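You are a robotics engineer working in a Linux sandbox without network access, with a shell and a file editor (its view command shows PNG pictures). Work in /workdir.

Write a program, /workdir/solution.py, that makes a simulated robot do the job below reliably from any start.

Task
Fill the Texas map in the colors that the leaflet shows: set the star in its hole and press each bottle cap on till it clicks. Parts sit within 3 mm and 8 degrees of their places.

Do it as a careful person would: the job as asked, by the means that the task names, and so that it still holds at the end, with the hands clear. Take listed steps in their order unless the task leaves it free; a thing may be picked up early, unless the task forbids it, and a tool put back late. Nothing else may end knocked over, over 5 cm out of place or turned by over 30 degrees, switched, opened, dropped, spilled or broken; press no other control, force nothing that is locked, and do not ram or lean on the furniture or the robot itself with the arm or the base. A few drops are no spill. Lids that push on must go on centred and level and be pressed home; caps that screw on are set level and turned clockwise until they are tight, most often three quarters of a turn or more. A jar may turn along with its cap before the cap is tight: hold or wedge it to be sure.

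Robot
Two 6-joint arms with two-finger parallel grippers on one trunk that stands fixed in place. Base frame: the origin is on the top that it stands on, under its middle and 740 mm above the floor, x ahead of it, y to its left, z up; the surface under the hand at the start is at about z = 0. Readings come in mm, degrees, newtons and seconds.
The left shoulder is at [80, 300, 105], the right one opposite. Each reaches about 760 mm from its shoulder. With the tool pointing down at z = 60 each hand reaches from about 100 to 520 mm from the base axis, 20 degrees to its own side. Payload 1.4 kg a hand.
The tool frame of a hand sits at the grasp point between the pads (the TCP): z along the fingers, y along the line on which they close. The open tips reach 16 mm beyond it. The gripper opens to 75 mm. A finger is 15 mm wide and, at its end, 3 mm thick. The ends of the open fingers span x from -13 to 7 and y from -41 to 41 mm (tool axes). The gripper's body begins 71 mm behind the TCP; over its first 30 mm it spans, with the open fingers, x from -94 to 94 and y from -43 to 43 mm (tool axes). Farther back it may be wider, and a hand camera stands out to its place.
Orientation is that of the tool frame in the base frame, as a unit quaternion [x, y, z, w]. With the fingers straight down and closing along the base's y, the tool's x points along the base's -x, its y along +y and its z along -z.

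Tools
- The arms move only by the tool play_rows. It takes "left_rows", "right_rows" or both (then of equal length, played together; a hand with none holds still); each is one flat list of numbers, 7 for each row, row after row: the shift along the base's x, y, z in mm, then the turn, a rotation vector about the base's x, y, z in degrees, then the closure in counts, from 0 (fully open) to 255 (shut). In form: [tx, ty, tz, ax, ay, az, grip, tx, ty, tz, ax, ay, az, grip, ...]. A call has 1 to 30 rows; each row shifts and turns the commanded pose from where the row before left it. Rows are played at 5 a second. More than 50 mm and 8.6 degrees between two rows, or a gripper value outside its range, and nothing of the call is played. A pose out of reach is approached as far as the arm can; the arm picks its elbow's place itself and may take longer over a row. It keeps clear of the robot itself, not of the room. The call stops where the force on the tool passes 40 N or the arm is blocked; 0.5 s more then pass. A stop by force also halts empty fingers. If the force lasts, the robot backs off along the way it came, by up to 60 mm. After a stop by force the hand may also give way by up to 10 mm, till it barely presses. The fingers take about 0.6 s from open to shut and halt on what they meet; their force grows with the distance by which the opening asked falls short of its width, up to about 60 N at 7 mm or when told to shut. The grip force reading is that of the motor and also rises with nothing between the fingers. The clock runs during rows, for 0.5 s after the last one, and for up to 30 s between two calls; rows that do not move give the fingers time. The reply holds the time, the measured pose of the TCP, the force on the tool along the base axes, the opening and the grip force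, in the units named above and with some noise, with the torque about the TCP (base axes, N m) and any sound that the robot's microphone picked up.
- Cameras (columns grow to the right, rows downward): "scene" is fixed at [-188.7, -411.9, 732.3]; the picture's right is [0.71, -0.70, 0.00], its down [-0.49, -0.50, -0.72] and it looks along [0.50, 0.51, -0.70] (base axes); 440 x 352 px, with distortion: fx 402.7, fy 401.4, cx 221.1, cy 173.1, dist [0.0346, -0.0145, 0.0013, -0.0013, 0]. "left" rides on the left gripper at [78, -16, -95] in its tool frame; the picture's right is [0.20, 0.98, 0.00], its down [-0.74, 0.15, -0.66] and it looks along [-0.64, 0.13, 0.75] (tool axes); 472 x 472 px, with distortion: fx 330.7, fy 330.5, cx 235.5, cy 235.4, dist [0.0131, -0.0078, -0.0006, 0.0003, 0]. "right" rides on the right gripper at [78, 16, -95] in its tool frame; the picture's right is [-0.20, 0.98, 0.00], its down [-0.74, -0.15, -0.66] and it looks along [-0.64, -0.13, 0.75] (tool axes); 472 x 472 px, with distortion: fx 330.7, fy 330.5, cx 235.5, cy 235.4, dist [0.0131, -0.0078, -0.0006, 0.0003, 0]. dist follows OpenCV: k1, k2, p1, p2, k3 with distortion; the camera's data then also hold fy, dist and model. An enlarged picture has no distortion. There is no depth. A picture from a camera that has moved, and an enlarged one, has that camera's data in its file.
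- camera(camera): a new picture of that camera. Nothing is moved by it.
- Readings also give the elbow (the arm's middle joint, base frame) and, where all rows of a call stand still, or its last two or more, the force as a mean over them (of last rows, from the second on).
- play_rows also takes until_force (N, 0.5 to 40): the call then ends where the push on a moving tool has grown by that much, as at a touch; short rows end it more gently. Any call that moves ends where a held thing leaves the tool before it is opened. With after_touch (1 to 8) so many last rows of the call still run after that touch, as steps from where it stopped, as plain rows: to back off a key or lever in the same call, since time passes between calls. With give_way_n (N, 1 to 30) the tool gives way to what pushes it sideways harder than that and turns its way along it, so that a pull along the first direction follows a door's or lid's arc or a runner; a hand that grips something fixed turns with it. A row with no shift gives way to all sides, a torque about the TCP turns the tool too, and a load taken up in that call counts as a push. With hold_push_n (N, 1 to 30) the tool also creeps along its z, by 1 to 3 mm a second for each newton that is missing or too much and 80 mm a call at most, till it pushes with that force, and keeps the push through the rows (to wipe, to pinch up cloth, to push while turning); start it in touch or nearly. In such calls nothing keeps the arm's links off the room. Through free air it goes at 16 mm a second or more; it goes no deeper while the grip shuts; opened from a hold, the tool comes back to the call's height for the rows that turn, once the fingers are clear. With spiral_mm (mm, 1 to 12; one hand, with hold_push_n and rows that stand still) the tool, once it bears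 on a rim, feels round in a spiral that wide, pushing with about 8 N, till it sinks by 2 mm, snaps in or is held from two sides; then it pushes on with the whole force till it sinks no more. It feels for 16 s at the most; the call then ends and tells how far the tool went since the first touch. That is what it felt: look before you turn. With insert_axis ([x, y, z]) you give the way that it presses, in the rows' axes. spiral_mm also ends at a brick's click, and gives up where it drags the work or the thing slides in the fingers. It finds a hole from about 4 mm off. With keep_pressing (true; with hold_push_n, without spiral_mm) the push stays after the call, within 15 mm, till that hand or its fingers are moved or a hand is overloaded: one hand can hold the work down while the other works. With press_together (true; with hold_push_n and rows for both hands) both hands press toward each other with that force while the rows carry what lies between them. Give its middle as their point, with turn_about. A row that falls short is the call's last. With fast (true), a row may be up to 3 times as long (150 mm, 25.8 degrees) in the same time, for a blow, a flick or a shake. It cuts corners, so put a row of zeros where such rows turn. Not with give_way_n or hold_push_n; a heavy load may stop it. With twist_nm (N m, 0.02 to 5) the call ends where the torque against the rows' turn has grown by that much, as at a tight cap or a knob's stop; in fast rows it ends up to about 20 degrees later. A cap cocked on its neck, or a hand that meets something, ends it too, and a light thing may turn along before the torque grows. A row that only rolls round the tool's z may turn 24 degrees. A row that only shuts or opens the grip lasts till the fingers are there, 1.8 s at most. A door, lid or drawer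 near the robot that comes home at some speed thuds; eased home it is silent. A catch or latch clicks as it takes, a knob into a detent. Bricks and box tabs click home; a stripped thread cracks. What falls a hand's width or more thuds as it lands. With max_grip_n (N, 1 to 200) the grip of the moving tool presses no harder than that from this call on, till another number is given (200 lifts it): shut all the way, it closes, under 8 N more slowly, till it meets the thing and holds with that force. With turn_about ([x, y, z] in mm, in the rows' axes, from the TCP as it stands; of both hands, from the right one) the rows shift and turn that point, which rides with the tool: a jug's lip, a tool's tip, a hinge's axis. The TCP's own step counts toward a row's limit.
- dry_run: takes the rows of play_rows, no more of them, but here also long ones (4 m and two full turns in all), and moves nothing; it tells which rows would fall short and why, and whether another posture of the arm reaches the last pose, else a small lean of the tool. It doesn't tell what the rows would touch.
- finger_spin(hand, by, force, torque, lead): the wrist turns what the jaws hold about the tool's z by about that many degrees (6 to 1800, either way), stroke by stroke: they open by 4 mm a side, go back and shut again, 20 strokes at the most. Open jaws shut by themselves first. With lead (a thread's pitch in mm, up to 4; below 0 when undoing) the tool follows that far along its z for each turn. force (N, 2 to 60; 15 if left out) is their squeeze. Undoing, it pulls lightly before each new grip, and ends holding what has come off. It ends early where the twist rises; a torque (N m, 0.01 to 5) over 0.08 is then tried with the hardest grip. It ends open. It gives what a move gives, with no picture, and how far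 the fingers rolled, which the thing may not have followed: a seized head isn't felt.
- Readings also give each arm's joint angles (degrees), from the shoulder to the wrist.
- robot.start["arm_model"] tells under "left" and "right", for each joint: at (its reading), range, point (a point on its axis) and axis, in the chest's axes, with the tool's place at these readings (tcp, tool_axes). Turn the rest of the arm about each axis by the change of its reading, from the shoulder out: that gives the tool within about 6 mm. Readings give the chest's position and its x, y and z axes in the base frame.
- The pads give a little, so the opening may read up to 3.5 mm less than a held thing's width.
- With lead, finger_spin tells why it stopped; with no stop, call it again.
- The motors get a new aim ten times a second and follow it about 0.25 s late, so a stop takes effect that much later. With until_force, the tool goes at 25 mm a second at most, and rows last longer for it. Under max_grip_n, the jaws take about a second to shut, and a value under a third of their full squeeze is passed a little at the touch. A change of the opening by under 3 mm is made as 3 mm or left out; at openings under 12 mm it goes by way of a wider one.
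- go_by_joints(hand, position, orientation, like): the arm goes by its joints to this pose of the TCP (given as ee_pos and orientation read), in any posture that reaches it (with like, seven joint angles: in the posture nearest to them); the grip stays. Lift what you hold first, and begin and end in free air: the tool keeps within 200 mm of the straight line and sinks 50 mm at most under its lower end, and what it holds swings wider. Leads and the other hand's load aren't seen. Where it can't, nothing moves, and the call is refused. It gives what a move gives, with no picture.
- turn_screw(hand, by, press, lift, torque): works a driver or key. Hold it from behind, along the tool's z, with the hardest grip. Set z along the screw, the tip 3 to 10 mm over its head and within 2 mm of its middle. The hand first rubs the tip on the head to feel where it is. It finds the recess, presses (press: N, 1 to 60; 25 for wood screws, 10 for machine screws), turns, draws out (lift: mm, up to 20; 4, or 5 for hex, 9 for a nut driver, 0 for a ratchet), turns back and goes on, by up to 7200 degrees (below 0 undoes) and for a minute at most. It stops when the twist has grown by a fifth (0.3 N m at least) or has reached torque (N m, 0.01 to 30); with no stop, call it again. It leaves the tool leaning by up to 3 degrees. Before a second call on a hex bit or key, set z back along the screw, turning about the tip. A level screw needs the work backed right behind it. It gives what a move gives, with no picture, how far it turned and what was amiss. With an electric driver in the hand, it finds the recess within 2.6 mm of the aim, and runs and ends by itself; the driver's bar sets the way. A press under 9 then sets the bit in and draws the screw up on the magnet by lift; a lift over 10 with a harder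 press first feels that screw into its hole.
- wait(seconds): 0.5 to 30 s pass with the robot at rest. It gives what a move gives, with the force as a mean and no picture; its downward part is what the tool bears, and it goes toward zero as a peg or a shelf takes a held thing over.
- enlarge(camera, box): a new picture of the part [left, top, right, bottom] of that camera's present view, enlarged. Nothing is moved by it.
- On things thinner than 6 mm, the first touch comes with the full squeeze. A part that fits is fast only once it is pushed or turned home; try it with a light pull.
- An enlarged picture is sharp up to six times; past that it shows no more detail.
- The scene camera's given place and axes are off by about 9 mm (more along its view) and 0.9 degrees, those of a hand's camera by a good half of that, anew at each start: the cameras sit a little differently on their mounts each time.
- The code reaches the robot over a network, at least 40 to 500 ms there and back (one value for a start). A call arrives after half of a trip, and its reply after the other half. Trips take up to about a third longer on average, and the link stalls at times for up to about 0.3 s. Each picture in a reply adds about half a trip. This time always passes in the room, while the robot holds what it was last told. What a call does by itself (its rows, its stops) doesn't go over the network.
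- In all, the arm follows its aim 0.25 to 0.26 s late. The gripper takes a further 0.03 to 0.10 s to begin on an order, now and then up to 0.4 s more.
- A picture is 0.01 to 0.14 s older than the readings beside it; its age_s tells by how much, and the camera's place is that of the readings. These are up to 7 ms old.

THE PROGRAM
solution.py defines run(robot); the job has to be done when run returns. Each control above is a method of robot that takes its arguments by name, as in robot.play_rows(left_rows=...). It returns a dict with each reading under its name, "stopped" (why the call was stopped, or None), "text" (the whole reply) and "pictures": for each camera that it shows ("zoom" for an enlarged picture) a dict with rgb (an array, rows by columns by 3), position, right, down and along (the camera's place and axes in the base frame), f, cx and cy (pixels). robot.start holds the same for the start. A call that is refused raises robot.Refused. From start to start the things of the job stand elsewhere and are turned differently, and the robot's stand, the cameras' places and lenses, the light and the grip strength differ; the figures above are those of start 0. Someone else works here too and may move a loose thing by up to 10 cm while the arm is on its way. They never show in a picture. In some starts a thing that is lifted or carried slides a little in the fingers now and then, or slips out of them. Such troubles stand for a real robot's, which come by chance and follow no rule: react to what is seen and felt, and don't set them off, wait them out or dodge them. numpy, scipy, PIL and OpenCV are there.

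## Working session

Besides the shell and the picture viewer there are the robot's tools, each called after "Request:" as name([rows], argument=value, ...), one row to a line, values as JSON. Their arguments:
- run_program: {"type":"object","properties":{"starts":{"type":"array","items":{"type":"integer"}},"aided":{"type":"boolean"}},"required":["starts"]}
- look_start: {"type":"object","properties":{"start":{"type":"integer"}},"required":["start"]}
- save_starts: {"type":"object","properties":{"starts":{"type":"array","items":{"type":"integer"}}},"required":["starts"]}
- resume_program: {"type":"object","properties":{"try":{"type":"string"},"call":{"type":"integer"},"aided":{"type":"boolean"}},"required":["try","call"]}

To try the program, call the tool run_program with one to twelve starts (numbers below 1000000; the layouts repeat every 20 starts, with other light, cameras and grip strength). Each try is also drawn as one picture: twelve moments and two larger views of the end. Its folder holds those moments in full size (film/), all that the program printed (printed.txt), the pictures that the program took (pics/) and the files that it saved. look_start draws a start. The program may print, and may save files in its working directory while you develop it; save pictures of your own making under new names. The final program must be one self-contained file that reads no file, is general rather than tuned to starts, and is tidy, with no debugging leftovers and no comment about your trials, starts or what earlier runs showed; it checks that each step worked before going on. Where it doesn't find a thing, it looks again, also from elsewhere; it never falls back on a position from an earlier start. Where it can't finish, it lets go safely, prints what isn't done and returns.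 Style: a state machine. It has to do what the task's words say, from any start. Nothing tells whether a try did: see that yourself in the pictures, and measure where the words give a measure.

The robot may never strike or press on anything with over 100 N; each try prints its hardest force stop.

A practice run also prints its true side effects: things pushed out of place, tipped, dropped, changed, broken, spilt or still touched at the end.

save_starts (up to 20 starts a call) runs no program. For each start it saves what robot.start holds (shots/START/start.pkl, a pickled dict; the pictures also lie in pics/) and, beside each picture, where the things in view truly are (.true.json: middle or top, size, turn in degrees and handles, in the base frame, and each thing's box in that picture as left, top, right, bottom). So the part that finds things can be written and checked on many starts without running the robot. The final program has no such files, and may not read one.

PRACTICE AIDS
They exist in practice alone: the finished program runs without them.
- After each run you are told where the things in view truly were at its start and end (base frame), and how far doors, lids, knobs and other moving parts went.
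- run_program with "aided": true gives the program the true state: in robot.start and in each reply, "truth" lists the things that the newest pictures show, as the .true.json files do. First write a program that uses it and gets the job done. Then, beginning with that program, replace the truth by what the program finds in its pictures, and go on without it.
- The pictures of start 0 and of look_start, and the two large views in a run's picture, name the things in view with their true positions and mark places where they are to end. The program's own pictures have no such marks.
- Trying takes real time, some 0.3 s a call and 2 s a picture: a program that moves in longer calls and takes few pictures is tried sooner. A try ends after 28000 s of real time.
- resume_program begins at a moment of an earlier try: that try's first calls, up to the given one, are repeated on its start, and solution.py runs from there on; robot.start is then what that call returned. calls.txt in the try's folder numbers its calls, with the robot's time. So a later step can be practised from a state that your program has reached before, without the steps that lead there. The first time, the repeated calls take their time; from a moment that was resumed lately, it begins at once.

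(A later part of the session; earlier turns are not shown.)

```bash
cd /workdir && cat src/b_vision.py
```

```text
# ---------------------------------------------------------------- pictures

class View:
    """A picture, its camera's pose, and the part of it that the own hand hides."""

    def __init__(self, picture, camera=None):
        self.image = cv2.GaussianBlur(np.asarray(picture["rgb"], np.float32), (0, 0), 0.7)
        self.size = np.array(self.image.shape[1::-1])
        self.focal = np.array([picture["f"], picture.get("fy", picture["f"])])
        self.centre = np.array([picture["cx"], picture["cy"]])
        self.dist = picture.get("dist", np.zeros(5))
        self.camera = stated_camera(picture) if camera is None else camera
        self.hidden = np.zeros(self.image.shape[:2], np.uint8)

    def project(self, points, frame=np.eye(4)):
        seen = apply(inv(self.camera) @ frame, points)
        flat = np.clip(seen[..., :2] / np.maximum(seen[..., 2:], 1.0), -1.5, 1.5)
        x, y = flat[..., 0], flat[..., 1]
        r = x * x + y * y
        k1, k2, p1, p2, k3 = self.dist
        bent = np.stack([x * k + 2 * p1 * x * y + p2 * (r + 2 * x * x),
                         y * k + p1 * (r + 2 * y * y) + 2 * p2 * x * y], -1)
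        return bent * self.focal + self.centre

    def scale(self, point):
        """Pixels to the millimetre at a point."""
        return self.focal[0] / max(apply(inv(self.camera), point)[2], 30.0)

    def sample(self, pixels, image=None, order=cv2.INTER_CUBIC):
        return cv2.remap(self.image if image is None else image,
                         pixels.astype(np.float32), None, order,
                         borderMode=cv2.BORDER_REPLICATE)

    def shows(self, pixels):
        inside = ((pixels > 2) & (pixels < self.size - 3)).all(-1)
        cells = np.clip(np.rint(pixels), 0, self.size - 1).astype(int)
        return inside & (self.hidden[cells[..., 1], cells[..., 0]] == 0)

    def hide(self, points, frame, margin=1.0):
        """Marks the convex hull of the points as hidden."""
        hull = cv2.convexHull(np.rint(self.project(points, frame)).astype(np.int32))
        cv2.fillConvexPoly(self.hidden, hull, 1)
        width = 2 * int(1.5 + margin * self.scale(apply(frame, points[0]))) + 1
        cv2.polylines(self.hidden, [hull], True, 1, width)

    def edges(self, pixels, normals, tints, reach):
        """How far along each normal its tint falls off, and whether it does so clearly."""
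        steps = np.arange(-np.ceil(reach) - 1, np.ceil(reach) + 1.1, 0.5)
        colours = self.sample(pixels[:, None] + steps[:, None] * normals[:, None])
        value = (colours * tints[:, None]).sum(-1)
        fall = value[:, :-2] - value[:, 2:]
        before, middle, after = fall[:, :-2], fall[:, 1:-1], fall[:, 2:]
        steps = steps[2:-2]
        strength = middle / (np.abs(colours[:, 2:-2]).mean(-1) + 15)
        strength *= (middle >= before) & (middle > after)
        best = (strength * np.exp(-0.5 * (steps / reach) ** 2)).argmax(1)
        pick = np.arange(len(best)), best
        bend = np.minimum(before[pick] - 2 * middle[pick] + after[pick], -1e-6)
        offset = steps[best] + 0.25 * (before[pick] - after[pick]) / bend
        return offset, strength[pick] > 0.03


def stated_camera(picture):
    axes = np.column_stack([picture["right"], picture["down"], picture["along"]])
    return pose(picture["position"], Rotation.from_matrix(axes).as_matrix())


# ---------------------------------------------------------------- outlines
# An outline is a table with a row for each sample of an edge that an eye sees:
# its point, its tangent (the thing lies to its left), its tint and its roughness in mm.

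def edge_rows(points, tangents, tint, rough=0.0, sign=1):
    extra = np.r_[sign * np.array(TINT[tint]), rough]
    return np.c_[points, tangents, np.tile(extra, (len(points), 1))]


def along(starts, ends, spacing):
    """Points and tangents spread along straight edges, clear of their corners."""
    counts = np.ceil(norm(ends - starts) / spacing).astype(int)
    edge = np.repeat(np.arange(len(starts)), counts)
    share = (np.arange(len(edge)) - (counts.cumsum() - counts)[edge] + 0.5) / counts[edge]
    runs = (ends - starts)[edge]
    return starts[edge] + (0.08 + 0.84 * share[:, None]) * runs, unit(runs)


def polygon(corners, z, spacing, eye):
    """Samples of a level polygon, and how squarely the wall under each faces the eye."""
    corners = at_height(corners, z)
    points, tangents = along(corners, np.roll(corners, -1, axis=0), spacing)
    facing = (unit(eye - points) * np.cross(tangents, [0, 0, 1])).sum(1)
    return points, tangents, facing


def peg_outline(eye, centre):
    out = ring(28)
    middle = np.r_[centre, PEG_RIM]
    slope = out @ (eye - middle) / max(eye[2] - PEG_RIM, 1.0)
    chamfer = (slope < -1)[:, None] * (PEG_TOP - PEG_RIM) * ([0, 0, 1] - out)
    return edge_rows(middle + PEG_RADIUS * out + chamfer, np.cross([0, 0, 1], out), "light")


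def cap_outline(eye, colour, foot=np.zeros(3), count=105):
    out = ring(count)
    if eye[2] < foot[2]:
        return edge_rows(foot + CAP_SKIRT[0] * out, np.cross(out, [0, 0, 1]), colour, 0.35)
    slope = out @ (eye - foot) / max(eye[2] - foot[2], 1.0)
    beyond = CAP_SKIRT[0] - CAP_CROWN[0] + slope * (CAP_CROWN[1] - CAP_SKIRT[1])
    parts = []
    for (radius, z), seen, rough in ((CAP_SKIRT, beyond > 0.4, 0.35),
                                     (CAP_CROWN, beyond < -0.4, 0.05)):
        parts.append(edge_rows(foot + radius * out[seen] + [0, 0, z],
                               np.cross([0, 0, 1], out[seen]), colour, rough))
    return np.vstack(parts)


def map_outline(eye, filled):
    parts = []
    for seat in SEATS[1:]:
        if seat in filled:
            rows = cap_outline(eye, seat.kind, np.array(seat.place), 32)
            rows[:, 9] += 0.15
            parts.append(rows)
        else:
            parts.append(peg_outline(eye, seat.place[:2]))
    points, tangents, facing = polygon(OUTLINE, MAP_TOP, 5.5, eye)
    for seen, sign in ((facing < 0, -1), (facing > 0.15, 1)):
        parts.append(edge_rows(points[seen], tangents[seen], "light", 0.1, sign))
    if SEATS[0] not in filled:
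        points, tangents, facing = polygon(star_corners(HOLE_RADII) + HOLE, MAP_TOP, 4.0, eye)
        for seen, sign in ((facing > 0.05, 1), (facing < -0.2, -1)):
            parts.append(edge_rows(points[seen], tangents[seen], "light", 0.1, sign))
    return np.vstack(parts)


def star_blocks(points, eye):
    """Whether the star lies between the eye and each point, or behind the point."""
    corners = star_corners(STAR_RADII).astype(np.float32)
    blocked = np.zeros(len(points), bool)
    for z in np.linspace(0, STAR_HEIGHT, 15):
        share = (z - eye[2]) / np.minimum(points[:, 2] - eye[2], -1e-3)
        cut = eye[:2] + share[:, None] * (points - eye)[:, :2]
        angle = np.radians(np.abs(wrap(np.degrees(np.arctan2(cut[:, 0], cut[:, 1])), 72)))
        folded = norm(cut)[:, None] * np.c_[-np.sin(angle), np.cos(angle)] - corners[0]
        side = corners[1] - corners[0]
        blocked |= side[0] * folded[:, 1] - side[1] * folded[:, 0] > 0
    return blocked


def star_outline(eye, sunk=0.0):
    corners = star_corners(STAR_RADII)
    top, top_tangents, _ = polygon(corners, STAR_HEIGHT, 2.1, eye)
    foot, foot_tangents, _ = polygon(corners, 0.0, 3.0, eye)
    tips = corners[::2]
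    posts, post_tangents = along(at_height(tips, 0.0), at_height(tips, STAR_HEIGHT), 4.0)
    post_tangents *= np.sign((np.cross(post_tangents, eye - posts)[:, :2] * posts[:, :2])
                             .sum(1))[:, None]
    points = np.vstack([top, foot, posts])
    tangents = np.vstack([top_tangents, foot_tangents, post_tangents])
    free = ~star_blocks(points + 0.7 * unit(np.cross(tangents, eye - points)), eye)
    free &= points[:, 2] >= sunk
    inner = ~free & (points[:, 2] > STAR_HEIGHT - 0.01)
    return np.vstack([edge_rows(points[free], tangents[free], "star", 0.05),
                      edge_rows(points[inner], tangents[inner], "face", 0.2)])


def finger_outline(width):
    parts = []
    for side in (-1, 1):
        corners = (FINGER_EDGE + [0, width / 2, 0]) * [1, side, 1]
        for start, end, spacing in zip(corners, corners[1:], (4.3, 2.3, 1.5, 1.4, 1.7, 3.3)):
            points, tangents = along(start[None], end[None], spacing)
            parts.append(edge_rows(points, side * tangents, "finger", 0.1))
    return np.vstack(parts)


# ---------------------------------------------------------------- fitting

class Fit:
    """Moves a thing's pose till its outline lies on the edges in the pictures.

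    leeway is how far the guess may be off, along and about the base's axes;
    reaches are the widths, in mm, of the successive searches for the edges.
    """

    def __init__(self, views, outline, guess, leeway, reaches):
        self.pose = guess
        prior = np.diag(1 / np.square(np.asarray(leeway, float)))
        self.spread = np.linalg.inv(prior)
        self.share, self.count = 0.0, 0
        for reach in reaches:
            table = outline(apply(inv(self.pose), views[0].camera[:3, 3]))
            found = [self._match(view, table, reach) for view in views]
            slopes, misses, noise, clear, span = (np.concatenate(part) for part in zip(*found))
            if len(misses) < 12:
                self.share, self.count = 0.0, 0
                return
            step, drift = np.zeros(6), gap(self.pose, guess)
            for _ in range(5):
                left = misses - slopes @ step
                weight = clear / (noise ** 2 + (span / 5) ** 2 + (left / 1.5) ** 2)
                self.spread = np.linalg.inv(slopes.T * weight @ slopes + prior)
                step = self.spread @ (slopes.T * weight @ misses - prior @ drift)
            self.pose = nudged(self.pose, step)
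            good = clear & (np.abs(misses - slopes @ step) < 2.2 * noise)
            self.share, self.count = good.mean(), int(good.sum())

    def _match(self, view, table, reach):
        points = apply(self.pose, table[:, :3])
        pixels = view.project(points)
        keep = view.shows(pixels)
        if not keep.any():
            return (np.zeros((0, 6)),) + (np.zeros(0),) * 2 + (np.zeros(0, bool), np.zeros(0))
        table, points, pixels = table[keep], points[keep], pixels[keep]
        moves = np.stack([view.project(points + 0.1 * axis) - pixels for axis in np.eye(3)], -1) * 10
        heading = unit(np.einsum("nij,nj->ni", moves, table[:, 3:6] @ self.pose[:3, :3].T))
        normals = np.c_[-heading[:, 1], heading[:, 0]]
        pull = np.einsum("ni,nij->nj", normals, moves)
        slopes = np.c_[pull, np.radians(np.cross(points - self.pose[:3, 3], pull))]
        span = max(2.0, reach * np.median(norm(pull)))
        misses, clear = view.edges(pixels, normals, table[:, 6:9], span)
        clear &= view.shows(pixels + misses[:, None] * normals)
        noise = np.hypot(0.4, (table[:, 9] + 0.04) * norm(pull))
        return slopes, misses, noise, clear, np.full(len(misses), span - 2.0)


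class Plan:
    """A picture laid out on a level plane, with scores for round things on it."""

    CELL = 2.0

    def __init__(self, view, z, middle, radius):
        steps = np.arange(-radius, radius + 1, self.CELL)
        self.xy = np.stack(np.meshgrid(middle[0] + steps, middle[1] + steps, indexing="ij"), -1)
        pixels = view.project(np.dstack([self.xy, np.full(self.xy.shape[:2], z)]))
        sight = view.camera[:3, 3]
        self.valid = view.shows(pixels) & (norm(self.xy - sight[:2]) < 2.6 * (sight[2] - z))
        colours = np.maximum(view.sample(pixels, order=cv2.INTER_LINEAR), 0)
        self.red, self.green, self.blue = np.moveaxis(np.log(colours + 8), -1, 0)

    @staticmethod
    def shifted(layer, offset, fill):
        """The layer as read at the given offset in mm."""
        i, j = np.rint(np.asarray(offset) / Plan.CELL)
        return cv2.warpAffine(layer, np.float32([[1, 0, -j], [0, 1, -i]]), layer.shape[::-1],
                              flags=cv2.INTER_NEAREST, borderValue=fill)

    def _stands_out(self, layer, inner, outer):
        """By how much a disc exceeds nearly all of the ring around it."""
        layer = np.where(self.valid, cv2.blur(layer, (3, 3)), np.nan).astype(np.float32)
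        within = np.sort([self.shifted(layer, inner * way[:2], np.nan) for way in ring(6)], 0)
        around = -np.sort([-self.shifted(layer, outer * way[:2], np.nan) for way in ring(10)], 0)
        enough = np.isfinite(within[4]) & np.isfinite(around[5])
        return np.where(enough, within[1] - around[1], 0.0), np.nan_to_num(within[2])

    def score(self, kind):
        """From 0 to 1 for each cell: how much it looks like the middle of that kind of thing."""
        if kind == "peg":
            contrast, full = self._stands_out(self.green, 7, 18)[0], 0.5
        elif kind == "star":
            contrast, level = self._stands_out((self.red + self.green) / 2 - self.blue, 6, 31)
            contrast, full = contrast * (level > 0.8), 0.5
        elif kind == "red":
            contrast, level = self._stands_out(self.red - self.green, 8, 22)
            contrast, full = contrast * (level > 0.75), 0.6
        else:
            contrast, level = self._stands_out(self.blue - self.red, 8, 22)
            if kind == "blue":
                contrast, full = contrast * (level > 0.4), 0.8
            else:
                bright = self._stands_out(self.blue, 8, 22)[0] > 0.1
                plain = np.abs(self._stands_out(self.green - self.red, 8, 22)[1]) < 0.2
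                contrast, full = contrast * (np.abs(level) < 0.4) * bright * plain, 0.25
        return np.clip(contrast / full, 0, 1).astype(np.float32)

    def spots(self, kind):
        """The places of the things of one kind."""
        count, _, sizes, middles = cv2.connectedComponentsWithStats(
            (self.score(kind) > 0.5).astype(np.uint8))
        return [self.xy[0, 0] + self.CELL * middles[k, ::-1]
                for k in range(1, count) if sizes[k, cv2.CC_STAT_AREA] >= 5]

    def find_map(self, filled, yaws):
        """The poses at which the pattern of pegs and caps fits best, the best first."""
        kinds = [seat.kind if seat in filled else "peg" for seat in SEATS[1:]]
        scores = {kind: cv2.GaussianBlur(self.score(kind), (0, 0), 1.5) for kind in set(kinds)}
        found = []
        for yaw in yaws:
            offsets = PEGS @ rot([0, 0, yaw])[:2, :2].T
            votes = sum(self.shifted(scores[kind], offset, 0)
                        for kind, offset in zip(kinds, offsets))
            cell = np.unravel_index(votes.argmax(), votes.shape)
            found.append((votes[cell], yaw, self.xy[cell]))
        found.sort(key=lambda entry: -entry[0])
        poses = []
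        for votes, yaw, place in found:
            if votes > 1.5 and all(abs(wrap(yaw - yaw_of(other))) > 10 for other in poses):
                poses.append(pose(np.r_[place, 0], [0, 0, yaw]))
        return poses[:3]


def hull_of(kind):
    radius, height = (STAR_RADII[0], STAR_HEIGHT) if kind == "star" else (16.0, CAP_HEIGHT)
    return np.vstack([radius * ring(16), radius * ring(16) + [0, 0, height]])


def middle_of(part):
    return apply(part.pose, hull_of(part.kind).mean(0))


def right_side(view, colour, frame):
    """Whether a cap's far edge suits the pose: it is smooth from above, toothed from below."""
    eye, scale = apply(inv(frame), view.camera[:3, 3]), view.scale(frame[:3, 3])
    if scale < 4 or norm(eye[:2]) < 0.4 * abs(eye[2]):
        return True
    angles = np.arctan2(-eye[1], -eye[0]) + np.radians(np.arange(-52, 53, 2))
    out = np.c_[np.cos(angles), np.sin(angles), np.zeros(len(angles))]
    radius, z = CAP_CROWN if eye[2] > 0 else CAP_SKIRT
    pixels, beyond = (view.project(r * out + [0, 0, z], frame) for r in (radius, radius + 1))
    tints = np.tile(TINT[colour], (len(out), 1))
    misses, clear = view.edges(pixels, unit(beyond - pixels), tints, 1.2 * scale)
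    ripple = (misses - np.polyval(np.polyfit(angles, misses, 4), angles)) / scale
    teeth = 2 * abs(np.mean(ripple.clip(-0.6, 0.6) * np.exp(1j * CAP_TEETH * angles)))
    return (teeth > 0.18 and clear.mean() > 0.85) == (eye[2] < 0)


def best_fit(view, kind, guesses, shift, turn, sunk=0.0):
    """The best fit of a part from guesses that are off by about that shift and turn, or None."""
    def outline(eye):
        return star_outline(eye, sunk) if kind == "star" else cap_outline(eye, kind)

    reaches = [reach for reach in (6, 4.5, 3) if reach <= shift] + [2, 1.2, 0.8]
    best = None
    for guess in guesses:
        fit = Fit([view], outline, guess, [shift] * 3 + [turn] * 3, reaches)
        better = fit.count >= 30 and (best is None or fit.share > best.share)
        if better and (kind == "star" or right_side(view, kind, fit.pose)):
            best = fit
            if fit.share > 0.93:
                break
    return best if best and best.share > (0.68 if kind == "star" else 0.8) else None


def lies(kind, middle):
    """The ways in which a part may lie with its middle at a point."""
    tilts = [rot(tilt) for tilt in ((0, 0, 0), *(22 * np.roll(ring(4), -1, axis=0)))]
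    if kind == "star":
        turns = [tilt @ rot([0, 0, yaw]) for tilt in tilts for yaw in range(0, 72, 12)]
    else:
        turns = tilts + [tilt @ DOWN for tilt in tilts]
    return [pose(middle, turn) @ pose(-hull_of(kind).mean(0)) for turn in turns]


def find_parts(view, middle, radius):
    """The star and the caps of the leaflet's colours that a picture shows round a place."""
    plan, parts = Plan(view, 20.0, middle, radius), []
    for kind in KINDS:
        for spot in plan.spots(kind):
            fit = best_fit(view, kind, lies(kind, np.r_[spot, 20.0]), 8, 8 if kind == "star" else 3)
            if fit and -8 < fit.pose[2, 3] < PEG_TOP + 12:
                parts.append(Part(kind, fit.pose))
    return parts


def fit_map(view, filled, guess, leeway, reaches):
    return Fit([view], lambda eye: map_outline(eye, filled), guess, leeway, reaches)


def find_map(view, filled, guess):
    """The map's fit in a hand's picture, near the guess or elsewhere; None if it isn't seen."""
    fit = fit_map(view, filled, guess, [2, 2, 2, 0.5, 0.5, 0.5], (4, 3, 2, 1, 0.7))
    if fit.share > 0.7 and fit.count > 20:
        return fit
    plan = Plan(view, PEG_RIM, guess[:2, 3], 260)
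    for yaws in (yaw_of(guess) + np.arange(-9, 10, 3), range(0, 360, 3)):
        for candidate in plan.find_map(filled, yaws):
            fit = fit_map(view, filled, candidate, [15, 15, 15, 4, 4, 4], (6, 5, 4, 3, 2, 1, 0.7))
            if fit.share > 0.75 and fit.count > 130:
                return fit
    return None
```

```bash
cd /workdir && cat src/c_arm.py
```

```text
# ---------------------------------------------------------------- the arms

JOINTS = [0, 1, 3, 4, 5, 6]
CRUISE = 55.0       # height at which the fingers, or what they hold, clear all parts
AMPLE = 4.0         # degrees of room to a joint's limit
TOUCH = 9.0         # newtons of load that the joints' friction does not explain


class Setback(Exception):
    """A step did not go as it should."""


def raised(frame, height):
    return nudged(frame, [0, 0, max(height - frame[2, 3], 0)])


class Chain:
    """An arm's kinematics, from its joint angles to its tool."""

    def __init__(self, model, chest):
        self.rest = np.array(model["at"])[JOINTS]
        self.limits = np.array(model["range"])[JOINTS]
        self.points = np.array(model["point"])[JOINTS] + chest
        self.axes = unit(np.array(model["axis"])[JOINTS])
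        axes = Rotation.from_matrix(np.array(model["tool_axes"]).T).as_matrix()
        self.home = pose(np.array(model["tcp"]) + chest, axes)

    def _walk(self, angles):
        frame, axes, points = np.eye(4), [], []
        for axis, point, turn in zip(self.axes, self.points, angles - self.rest):
            axes.append(frame[:3, :3] @ axis)
            points.append(apply(frame, point))
            turned = rot(axis * turn)
            frame = frame @ pose(point - turned @ point, turned)
        return frame @ self.home, np.array(axes), np.array(points)

    def tool(self, angles):
        return self._walk(angles)[0]

    def solve(self, target):
        """The joint angles nearest to a tool pose, and how far they fall short of it."""
        angles = self.rest.copy()
        way = target[:2, 3] - self.points[0, :2]
        angles[0] = np.degrees(np.arctan2(way[1], way[0])) * self.axes[0, 2]
        scale = np.array([1, 1, 1, 3, 3, 3])
        for _ in range(40):
            frame, axes, points = self._walk(angles)
            miss = gap(target, frame) * scale
            if norm(miss) < 0.02:
                break
            slopes = np.c_[np.radians(np.cross(axes, frame[:3, 3] - points)), axes] * scale
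            step = np.linalg.solve(slopes @ slopes.T + 0.02 * np.eye(6), slopes @ miss)
            angles = np.clip(angles + step / max(1, np.abs(step).max() / 25), *self.limits.T)
        return angles, norm(miss)


class Arm:
    """One arm, moved in terms of its pinch's true pose.

    The readings come from the motors and are off by a few degrees; errors holds the
    joints' offsets and the pinch's shift and turn, as learnt from the pictures.
    """

    def __init__(self, robot, side):
        self.robot, self.side = robot, side
        self.sign = 1 if side == "left" else -1
        start = robot.start
        self.chain = Chain(start["arm_model"][side], np.array(start["chest position"]))
        self.base = self.chain.points[0, :2]
        self.errors = np.zeros(12)
        self.closure = 0.0
        self.parked = self.snapped = False
        self._read(start)
        self.mount = inv(self.pinch) @ stated_camera(start["pictures"][side])

    def _read(self, reply):
        turn = Rotation.from_quat(reply[self.side + "_orientation"]).as_matrix()
        self.reading = pose(reply[self.side + "_ee_pos"], turn)
        self.angles = np.array(reply[self.side + "_joint angles"])[JOINTS]
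        self.width = reply[self.side + "_width"]
        self.load = reply[self.side + "_contact_force"][2]

    def pinch_with(self, errors):
        shift = self.chain.tool(self.angles + errors[:6]) @ inv(self.chain.tool(self.angles))
        return shift @ self.reading @ pose(PINCH_IN_TOOL + errors[6:9], errors[9:])

    @property
    def pinch(self):
        return self.pinch_with(self.errors)

    # ---- planning

    def _plan(self, pinch):
        """The reading at which the pinch has this pose, and the room its joints have left."""
        tool = pinch @ inv(pose(PINCH_IN_TOOL + self.errors[6:9], self.errors[9:]))
        true, miss = self.chain.solve(tool)
        angles = true - self.errors[:6]
        room = np.minimum(angles - self.chain.limits[:, 0], self.chain.limits[:, 1] - angles)
        room[2] = (room[2] - 12) / 2    # a straight elbow cannot be steered
        room[3] /= 3.5                  # the wrist can meet its stop well before it reads so
        reading = self.chain.tool(angles) @ inv(self.chain.tool(true)) @ tool
        return reading, -miss if miss > 0.5 else room.min()

    def _clearance(self, pinch):
        """How far the camera and the gripper's rail stay from the own shoulder."""
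        points = apply(pinch, [[100, -22 * self.sign, -130], [-14, 31, -74], [-14, -31, -74]])
        return (norm(points[:, :2] - self.base) - [66, 105, 105]).min()

    def room(self, pinch):
        """About how many degrees the arm is from a limit at this pose; below 0 it is past one."""
        room = self._clearance(pinch) / 3
        return room if room < 0 else min(room, self._plan(pinch)[1])

    def reach(self, place):
        return norm(np.asarray(place[:2]) - self.base)

    def heading(self, place):
        way = np.asarray(place[:2]) - self.base
        return np.degrees(np.arctan2(way[1], way[0]))

    def roll(self, pinch):
        return wrap(yaw_of(pinch @ pose(turn=DOWN)) - self.heading(pinch[:3, 3]))

    def aim(self, place, lean=0.0, roll=0.0):
        """The pinch at a place, the fingers leaning away from the shoulder."""
        return pose(place, rot([0, 0, self.heading(place) + roll]) @ rot([0, -lean, 0]) @ DOWN)

    def roomiest(self, pinches, height=CRUISE):
        """The first pose with ample room there and at a height over it, else the best one."""
        best, most = None, -np.inf
        for pinch in pinches:
            room = self.room(raised(pinch, height))
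            if room > most:
                room = min(room, self.room(pinch))
            if room > most:
                best, most = pinch, room
            if most >= AMPLE:
                break
        return best, most

    # ---- moving

    def play(self, steps, **options):
        """Plays rows of steps. Tells why they were stopped, if they were."""
        rows = [float(value) for step in steps for value in (*step, self.closure)]
        reply = self.robot.play_rows(**{self.side + "_rows": rows}, **options)
        self._read(reply)
        self.parked = False
        self.snapped |= any(line.startswith("heard") and ("snap" in line or "click" in line)
                            for line in reply["text"].splitlines())
        return reply["stopped"]

    def go(self, *pinches, stride=30.0):
        """Moves the pinch through free air, along straight lines through the given poses."""
        steps, last = [], self.reading
        for pinch in pinches:
            reading = self._plan(pinch)[0]
            step = gap(reading, last)
            count = int(np.ceil(max(norm(step[:3]) / stride, norm(step[3:]) / 8.0, 1e-3)))
            steps += [step / count] * count
            last = reading
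        steps.append(np.zeros(6))
        for first in range(0, len(steps), 30):
            stopped = self.play(steps[first:first + 30])
            if stopped:
                raise Setback(stopped)

    def settle(self, pinch, within=0.5):
        """Moves to a pose and makes up for what the soft joints leave undone."""
        for _ in range(3):
            step = gap(pinch, self.pinch)
            if norm(step[:2]) < within and abs(step[2]) < 0.8 and norm(step[3:]) < 0.7:
                return
            self.go(pinch, stride=10.0)
            if self.load > TOUCH:
                raise Setback("something is in the way of the fingers")

    def sink(self, depth):
        """Lowers the commanded pose, whatever the hand bears on."""
        count = int(np.ceil(abs(depth) / 2.5))
        if count:
            return self.play([[0, 0, -depth / count, 0, 0, 0]] * count + [np.zeros(6)])

    def rise(self, height=CRUISE):
        if self.pinch[2, 3] < height - 4:
            self.go(nudged(self.pinch, [0, 0, 4]), raised(self.pinch, height), stride=12.0)

    def travel(self, pinch, height=CRUISE):
        """Swings round the shoulder to a pose, or to over it, no lower than a height."""
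        self.rise(height)
        ends = self.pinch, raised(pinch, height)
        polar = np.array([[self.reach(end[:3, 3]), self.heading(end[:3, 3]), end[2, 3],
                           self.roll(end)] for end in ends])
        leans = [rotvec(rot([0, 0, -heading - roll]) @ end[:3, :3] @ DOWN)
                 for end, (_, heading, _, roll) in zip(ends, polar)]
        start, finish = np.c_[polar, leans]
        step = gap(*ends)
        count = int(np.ceil(max(norm(step[:3]) / 26, norm(step[3:]) / 7, 1e-3)))
        ways = []
        for share in np.arange(1, count) / count:
            reach, heading, z, roll, *lean = start + share * (finish - start)
            outward = rot([0, 0, heading])[:, 0]
            way = pose(np.r_[self.base, z] + reach * outward,
                       rot([0, 0, heading + roll]) @ rot(lean) @ DOWN)
            while self._clearance(way) < 8:
                way = nudged(way, 4 * outward)
            ways.append(way)
        self.go(*ways, ends[1], stride=40.0)

    def park(self):
        if not self.parked:
            outward = rot([0, 0, 35 * self.sign])[:, 0]
            self.travel(self.aim(np.r_[self.base, 100] + 245 * outward, 5))
            self.parked = True

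    def open_to(self, width):
        closure = float(np.clip((76.0 - width) / 0.3, 0, 255))
        if closure != self.closure:
            self.closure = closure
            self.play([np.zeros(6)])

    def shut(self, force):
        self.closure = 255.0
        self.play([np.zeros(6)] * 2, max_grip_n=force)

    # ---- looking

    def face(self, place, distance, rolls=(0, 35, -35, 65, -65)):
        """Brings a place into the clear part of the camera's view. Tells whether it could."""
        sight = apply(self.mount, distance * unit(np.array([0, -0.28, 1])))
        pinch, room = self.roomiest(self.aim(place, lean, roll * self.sign) @ pose(-sight)
                                    for lean in (0, 10, 20, 30) for roll in rolls)
        if room > 0:
            self.travel(pinch, min(self.pinch[2, 3], pinch[2, 3]).clip(CRUISE))
        return room > 0

    def look(self, around=None, radius=None):
        """A picture of the hand's camera: all of it, or enlarged round a point."""
        pinch = self.pinch
        if around is None:
            picture = self.robot.camera(camera=self.side)["pictures"][self.side]
        else:
            wide = View(self.robot.start["pictures"][self.side], pinch @ self.mount)
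            picture = enlarged(self.robot, self.side, wide, around, radius)
        view = View(picture, pinch @ self.mount)
        finger = np.vstack([FINGER_EDGE, FINGER_ROOT]) + [0, self.width / 2, 0]
        for side in (-1, 1):
            view.hide(finger[1:7] * [1, side, 1], pinch)
            view.hide(finger[[1, 0, 6, 7, 8, 9, 10]] * [1, side, 1], pinch)
        view.hide(np.array(list(itertools.product((-40, 8), (-90, 90), (-70, -90)))), pinch)
        return view

    def find_fingers(self, picture):
        """Places the camera relative to the open fingers. Tells whether they were seen."""
        view, table = View(picture, self.mount), finger_outline(self.width)
        across = np.cross(table[:, 3:6], self.mount[:3, 3] - table[:, :3])
        rims = np.stack([table[:, :3] + reach * unit(across) for reach in (-1.2, 1.2)])
        shifts = np.array(list(itertools.product(np.arange(-18, 18.1, 1.5), repeat=3)))
        shade = np.log(np.maximum(view.image[..., 0], 0) + 10)
        inner, outer = (view.sample(view.project(rim + shifts[:, None]), shade, cv2.INTER_LINEAR)
                        for rim in rims)
        guess = pose(shifts[np.clip(outer - inner, -0.1, 0.4).sum(1).argmax()])
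        fit = Fit([view], lambda eye: table, guess, [5, 5, 5, 0.3, 0.3, 0.3], (2, 1.5, 1, 0.7))
        if fit.share > 0.7:
            self.mount = inv(fit.pose) @ self.mount
        return fit.share > 0.7


def enlarged(robot, camera, view, point, radius):
    half = np.clip(radius * view.scale(point), view.size[0] / 12, view.size[1] / 2 - 1)
    middle = np.clip(view.project(point), half, view.size - half - 1)
    box = [int(value) for value in (*(middle - half), *(middle + half))]
    return robot.enlarge(camera=camera, box=box)["pictures"]["zoom"]


class Survey:
    """A Kalman filter over the errors of both arms and the place of the map."""

    def __init__(self, arms):
        self.arms = arms
        self.state = np.zeros(27)
        self.spread = np.diag(np.square(([2.0] * 6 + [2.0] * 3 + [0.5] * 3) * 2 + [1.0] * 3))

    @property
    def map(self):
        return pose(np.r_[self.state[24:26], 0], [0, 0, self.state[26]])

    def put_map(self, frame):
        self.state[24:] = *frame[:2, 3], yaw_of(frame)
        self.spread[24:, :] = self.spread[:, 24:] = 0
        self.spread[24:, 24:] = np.diag(np.square([15.0, 15.0, 2.0]))

    def learn(self, arm, seen):
        """Takes in the map's pose as this arm sees it; too great a surprise means it was moved."""
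        part = slice(0, 12) if arm is self.arms[0] else slice(12, 24)
        on_map = inv(seen) @ arm.pinch

        def miss(state):
            frame = pose(np.r_[state[24:26], 0], [0, 0, state[26]])
            return gap(frame @ on_map, arm.pinch_with(state[part]))

        def linear(state):
            left = miss(state)
            slopes = np.array([(left - miss(state + 0.01 * axis)) / 0.01 for axis in np.eye(27)]).T
            noise = np.diag(np.square([0.9] * 3 + [0.25] * 3))
            return left, slopes, np.linalg.inv(slopes @ self.spread @ slopes.T + noise)

        self.spread[24:, 24:] += np.diag(np.square([0.2, 0.2, 0.05]))
        left, _, trust = linear(self.state)
        self.surprise = left @ trust @ left
        if left @ trust @ left > 50:
            self.put_map(seen)
        state = self.state
        for _ in range(2):
            left, slopes, trust = linear(state)
            gain = self.spread @ slopes.T @ trust
            state = self.state + gain @ (left + slopes @ (state - self.state))
        self.state, self.spread = state, self.spread - gain @ slopes @ self.spread
        for index, each in enumerate(self.arms):
            each.errors = state[12 * index:12 * index + 12]
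```

```bash
cd /workdir && cat src/d_job.py
```

```text
# ---------------------------------------------------------------- grips
# A grip is the pinch's pose in the frame of the part that it takes.

REACH = 560.0                               # farthest seat that an arm serves
OPENING = {"star": 56.0, "cap": 46.0}
WIDTHS = {"star": (30.0, 43.0), "cap": (26.5, 32.5)}
SQUEEZE = 35.0
PUSH = 20.0
TRIES = 6                                   # setbacks allowed for each seat


def shape_of(kind):
    return "star" if kind == "star" else "cap"


def grips_for(kind):
    """A cap is taken by its skirt, the star between a point and the notch opposite."""
    for lean in (5, 0, 10, 15, 20, -6, 25, 30):
        turn = rot([0, -lean, 0]) @ DOWN
        if kind == "star":
            yield pose([0, 3.4, 13], turn)
            yield pose([0, 3.4, 13], rot([0, 0, 180]) @ turn)
        else:
            yield pose([0, 0, 0.3], turn) @ pose([-lean / 10, 0, 0])


def ways_to_hold(arm, part, grip):
    """The pinch's poses for a grip under the part's symmetry, the handiest first."""
    turns = range(0, 360, 72 if part.kind == "star" else 12)
    pinches = [part.pose @ pose(turn=[0, 0, turn]) @ grip for turn in turns]
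    return sorted((pinch for pinch in pinches if abs(arm.roll(pinch)) < 100
                   and abs(pinch[2, 1]) < 0.35 and -pinch[2, 2] > 0.8),
                  key=lambda pinch: abs(arm.roll(pinch)))


def cruise_with(grip):
    return CRUISE + 0.7 * max(grip[2, 3], 0)


def plan_grip(arm, part, seated):
    """A grip with which the arm can take the part, and if possible seat it; else None."""
    best, most = None, (-1, 0)
    for grip in grips_for(part.kind):
        pinch, room = arm.roomiest(ways_to_hold(arm, part, grip), cruise_with(grip))
        if room > 0.5:
            there = arm.roomiest(ways_to_hold(arm, seated, grip), cruise_with(grip))[1]
            rooms = np.clip(min(room, there), 0, AMPLE), min(room, AMPLE)
            if rooms > most:
                best, most = inv(part.pose) @ pinch, rooms
            if rooms[0] == AMPLE:
                break
    return best


# ---------------------------------------------------------------- the job

class Job:
    """The state machine. Each state is a method that returns the next one."""

    def __init__(self, robot):
        self.robot = robot
        self.arms = [Arm(robot, side) for side in ("left", "right")]
        self.survey = Survey(self.arms)
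        self.arm = self.arms[0]     # the arm at work; the other one is parked
        self.far_edge = np.inf      # the leaflet stands behind this x
        self.loose = []             # the parts seen lying about
        self.boards = []            # the places where caps were seen on their boards
        self.places = []            # the places still to look at
        self.filled = set()
        self.setbacks = Counter()
        self.seat = self.part = self.grip = None
        self.holding = False

    def run(self):
        state = self.find_map
        while state:
            try:
                state = state()
            except (Setback, self.robot.Refused) as setback:
                print("setback in", state.__name__ + ":", setback)
                self.setbacks[self.seat] += 1
                state = self.recover if self.setbacks[self.seat] < TRIES + 3 else self.finish

    # ---- what the states share

    def use(self, arm):
        for other in self.arms:
            if other is not arm:
                other.park()
        self.arm = arm

    def nearer_arm(self, place):
        return min(self.arms, key=lambda arm: arm.reach(place) - 60 * (arm is self.arm))

    def open_seats(self):
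        return [seat for seat in SEATS if seat not in self.filled and self.setbacks[seat] < TRIES]

    def seated(self, seat, frame=None):
        """The part as it would sit in its seat."""
        return Part(seat.kind, (self.survey.map if frame is None else frame) @ pose(seat.place))

    def in_hand(self):
        return Part(self.part.kind, self.arm.pinch @ inv(self.grip))

    def scene(self):
        """The fixed camera's view, and the map's pose in it or None."""
        view = View(self.robot.camera(camera="scene")["pictures"]["scene"])
        guesses = Plan(view, PEG_RIM, (320, 0), 330).find_map(self.filled, range(0, 360, 3))
        fits = [fit_map(view, self.filled, guess, [10, 10, 8, 1, 1, 4], (5, 3, 2, 1))
                for guess in guesses]
        return view, max(fits, key=lambda fit: fit.count).pose if fits else None

    def sight_map(self):
        """The map's pose as the hand's camera sees it now, or None."""
        view = self.arm.look()
        if self.holding:
            view.hide(hull_of(self.part.kind), self.in_hand().pose, 2.0)
        fit = find_map(view, self.filled, self.survey.map)
        if fit is None:
            return None
        from_hand = inv(self.arm.pinch) @ fit.pose
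        if fit.count > 100:
            self.survey.learn(self.arm, fit.pose)
        return self.arm.pinch @ from_hand

    def need_map(self):
        frame = self.sight_map()
        if frame is None:
            raise Setback("the map is not where it was")
        return frame

    def seek_map(self):
        """Looks for the map from high up: where it was, where the scene shows it, and about."""
        def places():
            yield self.survey.map[:2, 3]
            seen = self.scene()[1]
            if seen is not None:
                yield seen[:2, 3]
            yield from middle + 90 * ring(6)[:, :2]

        middle = self.survey.map[:2, 3]
        for x, y in places():
            if self.arm.face([min(x, self.far_edge - 60), y, MAP_TOP], 225):
                if self.sight_map() is not None:
                    return
        raise Setback("the map is not in sight")

    def sight_part(self, part, shift, turn, sunk=0.0):
        """A close look at a part whose pose is about known: the part as seen, or None."""
        middle = middle_of(part)
        view = self.arm.look(middle, 38 if part.kind == "star" else 26)
        fit = best_fit(view, part.kind, [part.pose], shift, turn, sunk)
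        if not fit or fit.share < (0.75 if part.kind == "star" else 0.93):
            other = best_fit(view, part.kind, [part.pose] + lies(part.kind, middle), 6, 10, sunk)
            if other and (not fit or other.share > fit.share + 0.05):
                fit = other
        return fit and Part(part.kind, fit.pose)

    def sight_loose(self):
        """A close look at the part that is to be taken, which must still lie where it did."""
        part = self.sight_part(self.part, 5, 3)
        if not part or any(norm((middle_of(part) - middle_of(self.seated(seat)))[:2]) < 12
                           for seat in self.filled):
            self.lose_track(self.part.pose, "the %s is not where it was" % shape_of(self.part.kind))
        if part.kind == "star":
            return part
        axis = part.pose[:3, 2]
        turn = np.cross([0, 0, np.sign(axis[2])], axis) if abs(axis[2]) < 0.994 else np.zeros(3)
        flip = np.eye(3) if axis[2] > 0 else DOWN
        return Part(part.kind, pose(part.pose[:3, 3], rot(np.degrees(turn)) @ flip))

    def grips_part(self):
        low, high = WIDTHS[shape_of(self.part.kind)]
        return low < self.arm.width < high

    def sight_grip(self):
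        """Measures how the part lies in the fingers."""
        seen = self.grips_part() and self.sight_part(self.in_hand(), 2, 4)
        if not seen:
            raise Setback("no %s is seen in the fingers" % shape_of(self.part.kind))
        self.grip = inv(seen.pose) @ self.arm.pinch

    def misfit(self):
        """The step that would take the held part home to its seat, from two fresh pictures."""
        goal = self.seated(self.seat, self.need_map()).pose
        self.sight_grip()
        held = self.in_hand().pose
        step = np.r_[goal[:3, 3] - held[:3, 3], np.degrees(np.cross(held[:3, 2], goal[:3, 2]))]
        step[5] = wrap(yaw_of(goal) - yaw_of(held), 72) if self.seat.kind == "star" else 0.0
        return step

    def sight_seated(self, seat):
        """A close look at the part in a seat, which must sit level and centred in it."""
        frame = self.sight_map()
        if frame is None:
            self.seek_map()
            self.arm.face(middle_of(self.seated(seat)), 175)
            frame = self.need_map()
        seated = self.seated(seat, frame)
        part = self.sight_part(seated, 2, 4, MAP_TOP + 1.5 - HOLE_FLOOR)
        if not part or norm(middle_of(part) - middle_of(seated)) > 3 or tilt_of(part.pose) > 6:
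            self.filled.discard(seat)
            self.lose_track(seated.pose, "the %s does not sit in its seat" % shape_of(seat.kind))
        return part

    def lose_track(self, frame, why):
        """Gives up what is known of the loose parts; the search will begin at the frame."""
        self.loose, self.places = [], [frame[:2, 3]]
        raise Setback(why)

    def look_for_parts(self, place):
        """Looks at a place and brings the list of loose parts up to date."""
        place = np.r_[min(place[0], self.far_edge), place[1], 20.0]
        self.use(self.nearer_arm(place))
        self.arm.open_to(75)
        if not self.arm.face(place, 195):
            return
        view = self.arm.look()
        for seat in self.filled:
            view.hide(hull_of(seat.kind), self.seated(seat).pose)
        seen = find_parts(view, place, 150)
        self.loose = seen + [
            part for part in self.loose if norm((middle_of(part) - place)[:2]) > 25
            and all(norm(middle_of(part) - middle_of(other)) > 25 for other in seen)]
        self.boards += [part.pose[:2, 3] for part in seen if abs(part.pose[2, 3] - CAP_STORED) < 7]
        self.places = [other for other in self.places if norm(other - place[:2]) > 35]

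    def places_to_search(self):
        """Where the fixed camera shows something like a part, then all over the table."""
        for arm in self.arms:
            arm.park()
        view, seen = self.scene()
        offset = gap(self.survey.map, seen)[:2] if seen is not None else np.zeros(2)
        plan = Plan(view, 20.0, (280, 0), 520)
        kinds = {seat.kind for seat in self.open_seats()}
        hints = [spot + offset * (norm(offset) < 45) for kind in kinds for spot in plan.spots(kind)]
        hints = [spot for spot in hints if 100 < spot[0] < self.far_edge + 30 and abs(spot[1]) < 520
                 and all(norm(spot - self.seated(seat).pose[:2, 3]) > 20 for seat in self.filled)]
        grid = itertools.product(np.arange(self.far_edge - 20, 120, -85), range(-490, 491, 140))
        return sorted(hints, key=lambda spot: spot[1]) + sorted(map(np.array, grid),
                                                                 key=lambda spot: spot[1])

    def free_spot(self):
        """A bare place on the table that both arms reach."""
        def clearance(spot):
            on_map = apply(inv(self.survey.map), np.r_[spot, 0])[:2]
            return min(-cv2.pointPolygonTest(OUTLINE.astype(np.float32), tuple(on_map), True) - 45,
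                       *(norm(spot - board) - 115 for board in self.boards),
                       *(norm(spot - part.pose[:2, 3]) - 55 for part in self.loose),
                       *(450 - arm.reach(spot) for arm in self.arms), norm(spot) - 135)

        spots = itertools.product(range(110, int(self.far_edge) - 30, 10), range(-200, 201, 10))
        return max(map(np.array, spots), key=clearance)

    def press(self):
        """Pushes straight down till a cap snaps or the push is firm, and eases off again."""
        depth = 0.0
        while not self.arm.snapped and self.arm.load < PUSH and depth < 26:
            step = 5.0 if self.arm.load < 5 else 2.5
            depth += step
            if self.arm.sink(step):
                return
        self.arm.sink(-depth)

    def let_go(self):
        self.part = self.in_hand()
        self.arm.open_to(self.arm.width + 12)
        self.holding = False
        self.arm.rise()

    # ---- the states

    def find_map(self):
        seen = self.scene()[1]
        self.survey.put_map(pose([300, 0, 0]) if seen is None else seen)
        return self.calibrate

    def calibrate(self):
        """Learns where each hand's camera and fingers truly are, from two views of the map."""
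        for arm in self.arms:
            self.use(arm)
            if not arm.find_fingers(self.robot.start["pictures"][arm.side]):
                arm.park()
                if not arm.find_fingers(self.robot.camera(camera=arm.side)["pictures"][arm.side]):
                    raise Setback("the fingers are not in sight")
            self.seek_map()
            middle = self.survey.map[:3, 3]
            place = middle + 70 * unit(np.r_[arm.base - middle[:2], 0]) + [0, 0, 70]
            arm.travel(arm.roomiest(arm.aim(place, lean, 30 * arm.sign) for lean in (0, 8, 16))[0])
            if self.sight_map() is None:
                raise Setback("the map is not in sight")
        self.far_edge = apply(self.survey.map, at_height(OUTLINE, 0))[:, 0].max()
        self.places = self.places_to_search()
        return self.take_stock

    def take_stock(self):
        """Looks about till there is a part for each open seat."""
        searched = False
        while True:
            wanted = Counter(seat.kind for seat in self.open_seats())
            if not wanted - Counter(part.kind for part in self.loose):
                self.places = []
                return self.choose
            if not self.places:
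                if searched:
                    break
                self.places, searched = self.places_to_search(), True
            place = self.places.pop(0)
            if all(norm(place - part.pose[:2, 3]) > 22 for part in self.loose):
                self.look_for_parts(place)
        for kind, count in (wanted - Counter(part.kind for part in self.loose)).items():
            print("not found:", count, kind)
            for seat in [seat for seat in self.open_seats() if seat.kind == kind][-count:]:
                self.setbacks[seat] = TRIES
        return self.choose

    def choose(self):
        """Pairs the parts of the leaflet's present step with their seats, for the least reach."""
        def strain(pair):
            places = pair[0].pose[:3, 3], self.seated(pair[1]).pose[:3, 3]
            return min((max(map(arm.reach, places)), index) for index, arm in enumerate(self.arms))

        seats = self.open_seats()
        if not seats:
            return self.inspect
        seats = [seat for seat in seats if seat.kind == seats[0].kind]
        parts = [part for part in self.loose if part.kind == seats[0].kind]
        if len(parts) < len(seats):
            return self.take_stock
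        pairs = min((list(zip(order, seats)) for order in itertools.permutations(parts, len(seats))),
                    key=lambda pairs: sum(strain(pair)[0] ** 8 for pair in pairs))
        self.part, self.seat = min(pairs, key=lambda pair: (
            self.arms[strain(pair)[1]] is not self.arm, -strain(pair)[0]))
        reach, index = strain((self.part, self.seat))
        place = self.part.pose[:3, 3]
        self.use(self.arms[index] if reach < REACH else min(self.arms, key=lambda a: a.reach(place)))
        return self.approach

    def approach(self):
        """Finds a grip that suits both the part and its seat, and looks at the part from over it."""
        arm = self.arm
        self.loose = [part for part in self.loose if part is not self.part]
        arm.open_to(OPENING[shape_of(self.part.kind)])
        for _ in range(3):
            self.grip = plan_grip(arm, self.part, self.seated(self.seat))
            if self.grip is None:
                arm.face(middle_of(self.part), 175)
            else:
                arm.travel(self.part.pose @ self.grip, max(CRUISE, self.part.pose[2, 3] + 35))
            planned, self.part = self.part, self.sight_loose()
            change = gap(self.part.pose, planned.pose)
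            if self.grip is not None and norm(change[:3]) < 15 and norm(change[3:]) < 8:
                return self.close_in
        self.loose.append(self.part)
        raise Setback("there is no grip for the %s" % shape_of(self.part.kind))

    def close_in(self):
        """Brings the open fingers round the part, guided by the camera."""
        arm = self.arm

        def target():
            pinch = self.part.pose @ self.grip
            return raised(pinch, 1.0 + 2.5 * abs(pinch[2, 0]))

        arm.go(nudged(target(), [0, 0, 16]), nudged(target(), [0, 0, 2]), stride=10.0)
        for _ in range(4):
            self.part = self.sight_loose()
            miss = (inv(arm.pinch) @ target())[:3, 3]
            if (np.abs(miss) < [1.5, 1.5, 0.8]).all():
                break
            if norm(miss) > 9:
                self.loose.append(self.part)
                raise Setback("the %s has moved" % shape_of(self.part.kind))
            arm.settle(target())
        return self.grasp

    def grasp(self):
        arm = self.arm
        arm.shut(SQUEEZE)
        self.holding, self.grip = True, inv(self.part.pose) @ arm.pinch
        if not self.grips_part():
            raise Setback("the fingers missed the %s" % shape_of(self.part.kind))
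        return self.carry

    def carry(self):
        arm = self.arm
        pinch, room = arm.roomiest(ways_to_hold(arm, self.seated(self.seat), self.grip),
                                   cruise_with(self.grip))
        if room < 0.5:
            return self.set_down
        arm.travel(pinch, cruise_with(self.grip))
        return self.align

    def align(self):
        """Holds the part level and centred, just over its seat."""
        arm, seat = self.arm, self.seat
        within, askew = (0.6, 1.0) if seat.kind == "star" else (1.0, 2.0)
        for look in range(7):
            step = self.misfit() + [0, 0, seat.rim + 2.5 - seat.place[2], 0, 0, 0]
            if norm(step[:2]) > 25 or norm(step[3:5]) > 35:
                raise Setback("the %s is not over its seat" % shape_of(seat.kind))
            slack = 1 + 0.15 * look
            if (norm(step[:2]) < within * slack and abs(step[2]) < 2
                    and norm(step[3:5]) < 2 and abs(step[5]) < askew * slack):
                return self.enter
            pinch = nudged(self.in_hand().pose, step) @ self.grip
            if arm.room(pinch) < 0:
                return self.set_down
            arm.settle(pinch, within / 2)
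        raise Setback("the %s does not come to rest over its seat" % shape_of(seat.kind))

    def enter(self):
        """Lowers the part past its seat's rim; where it catches there, slides it over lightly."""
        arm, seat = self.arm, self.seat
        arm.snapped = False
        arm.sink(6.0)
        for _ in range(8):
            step = self.misfit()
            if norm(step[:2]) > 4:
                break
            if arm.snapped or seat.place[2] - step[2] < seat.rim - 1.1:
                return self.set_star if seat.kind == "star" else self.press_cap
            arm.play([[*step[:2], -1.0 * (arm.load < 5), 0, 0, step[5]], np.zeros(6)])
        raise Setback("the %s does not enter its seat" % shape_of(seat.kind))

    def set_star(self):
        for _ in range(4):
            height = -self.misfit()[2]
            if height < 1.5:
                self.let_go()
                return self.check
            self.arm.sink(height)
        raise Setback("the star sticks in its hole")

    def press_cap(self):
        self.press()
        self.let_go()
        return self.check

    def check(self):
        """Sees whether the part that was let go sits in its seat."""
        seat = self.seat
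        self.part = self.sight_seated(seat)
        if seat.kind != "star" and not self.arm.snapped:
            return self.push_home
        self.filled.add(seat)
        print("set:", seat.kind, "%d of %d" % (len(self.filled), len(SEATS)))
        return self.choose

    def push_home(self):
        """Presses a cap that lies loose on its peg with the ends of the shut fingers."""
        arm = self.arm
        arm.shut(SQUEEZE)
        top = apply(self.part.pose, [0, 0, CAP_HEIGHT + 4])
        pinch = pose(top, arm.pinch[:3, :3])
        arm.settle(pinch @ pose([np.clip(40 * pinch[2, 0], -4, 4), 0, 0]))
        self.press()
        arm.rise()
        arm.open_to(OPENING["cap"])
        if not arm.snapped:
            self.places = [top[:2]]
            raise Setback("the cap did not click")
        return self.check

    def set_down(self):
        """Puts the held part on the table, for another grip or the other arm."""
        arm, spot = self.arm, self.free_spot()
        self.setbacks[self.seat] += 1
        lying = Part(self.part.kind, pose(np.r_[spot, 4.0]))
        pinch, room = arm.roomiest(ways_to_hold(arm, lying, self.grip), cruise_with(self.grip))
        if room < 0:
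            pinch = arm.aim(np.r_[spot, 22.0], 5)
        arm.travel(pinch, cruise_with(self.grip))
        arm.settle(pinch, 1.0)
        arm.play([[0, 0, -1.0, 0, 0, 0]] * (5 if room >= 0 else 20), until_force=5)
        self.let_go()
        self.look_for_parts(spot)
        return self.choose

    def recover(self):
        """Gets the hand clear after a setback, and takes the job up from there."""
        arm = self.arm
        if self.holding and self.grips_part():
            arm.rise(cruise_with(self.grip))
            if self.setbacks[self.seat] > 2:
                return self.set_down
            self.seek_map()
            return self.carry
        if self.holding:
            self.places = [arm.pinch[:2, 3]]
            self.let_go()
        arm.rise()
        if self.far_edge == np.inf:
            return self.find_map if self.setbacks[None] < 3 else self.finish
        return self.take_stock

    def inspect(self):
        """With the hands clear, sees that each part still sits; doubts get a close look."""
        for arm in self.arms:
            arm.park()
        view, frame = self.scene()
        frame = self.survey.map if frame is None else frame
        plan = Plan(view, frame[2, 3] + PEG_TOP + 2, frame[:2, 3], 200)
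        spots = {kind: plan.spots(kind) for kind in KINDS}
        for seat in [seat for seat in SEATS if seat in self.filled]:
            if all(norm(spot - self.seated(seat, frame).pose[:2, 3]) > 8 for spot in spots[seat.kind]):
                self.seat, place = seat, middle_of(self.seated(seat))
                self.use(self.nearer_arm(place))
                self.arm.open_to(75)
                self.arm.face(place, 175)
                self.sight_seated(seat)
        return self.finish

    def finish(self):
        for arm in self.arms:
            try:
                arm.rise()
                arm.open_to(75)
                arm.park()
            except (Setback, self.robot.Refused) as setback:
                print("the", arm.side, "arm is not parked:", setback)
        left = Counter(seat.kind for seat in SEATS if seat not in self.filled)
        print("not done: %s" % dict(left) if left else "done: the star and all caps are set")


def run(robot):
    Job(robot).run()
```

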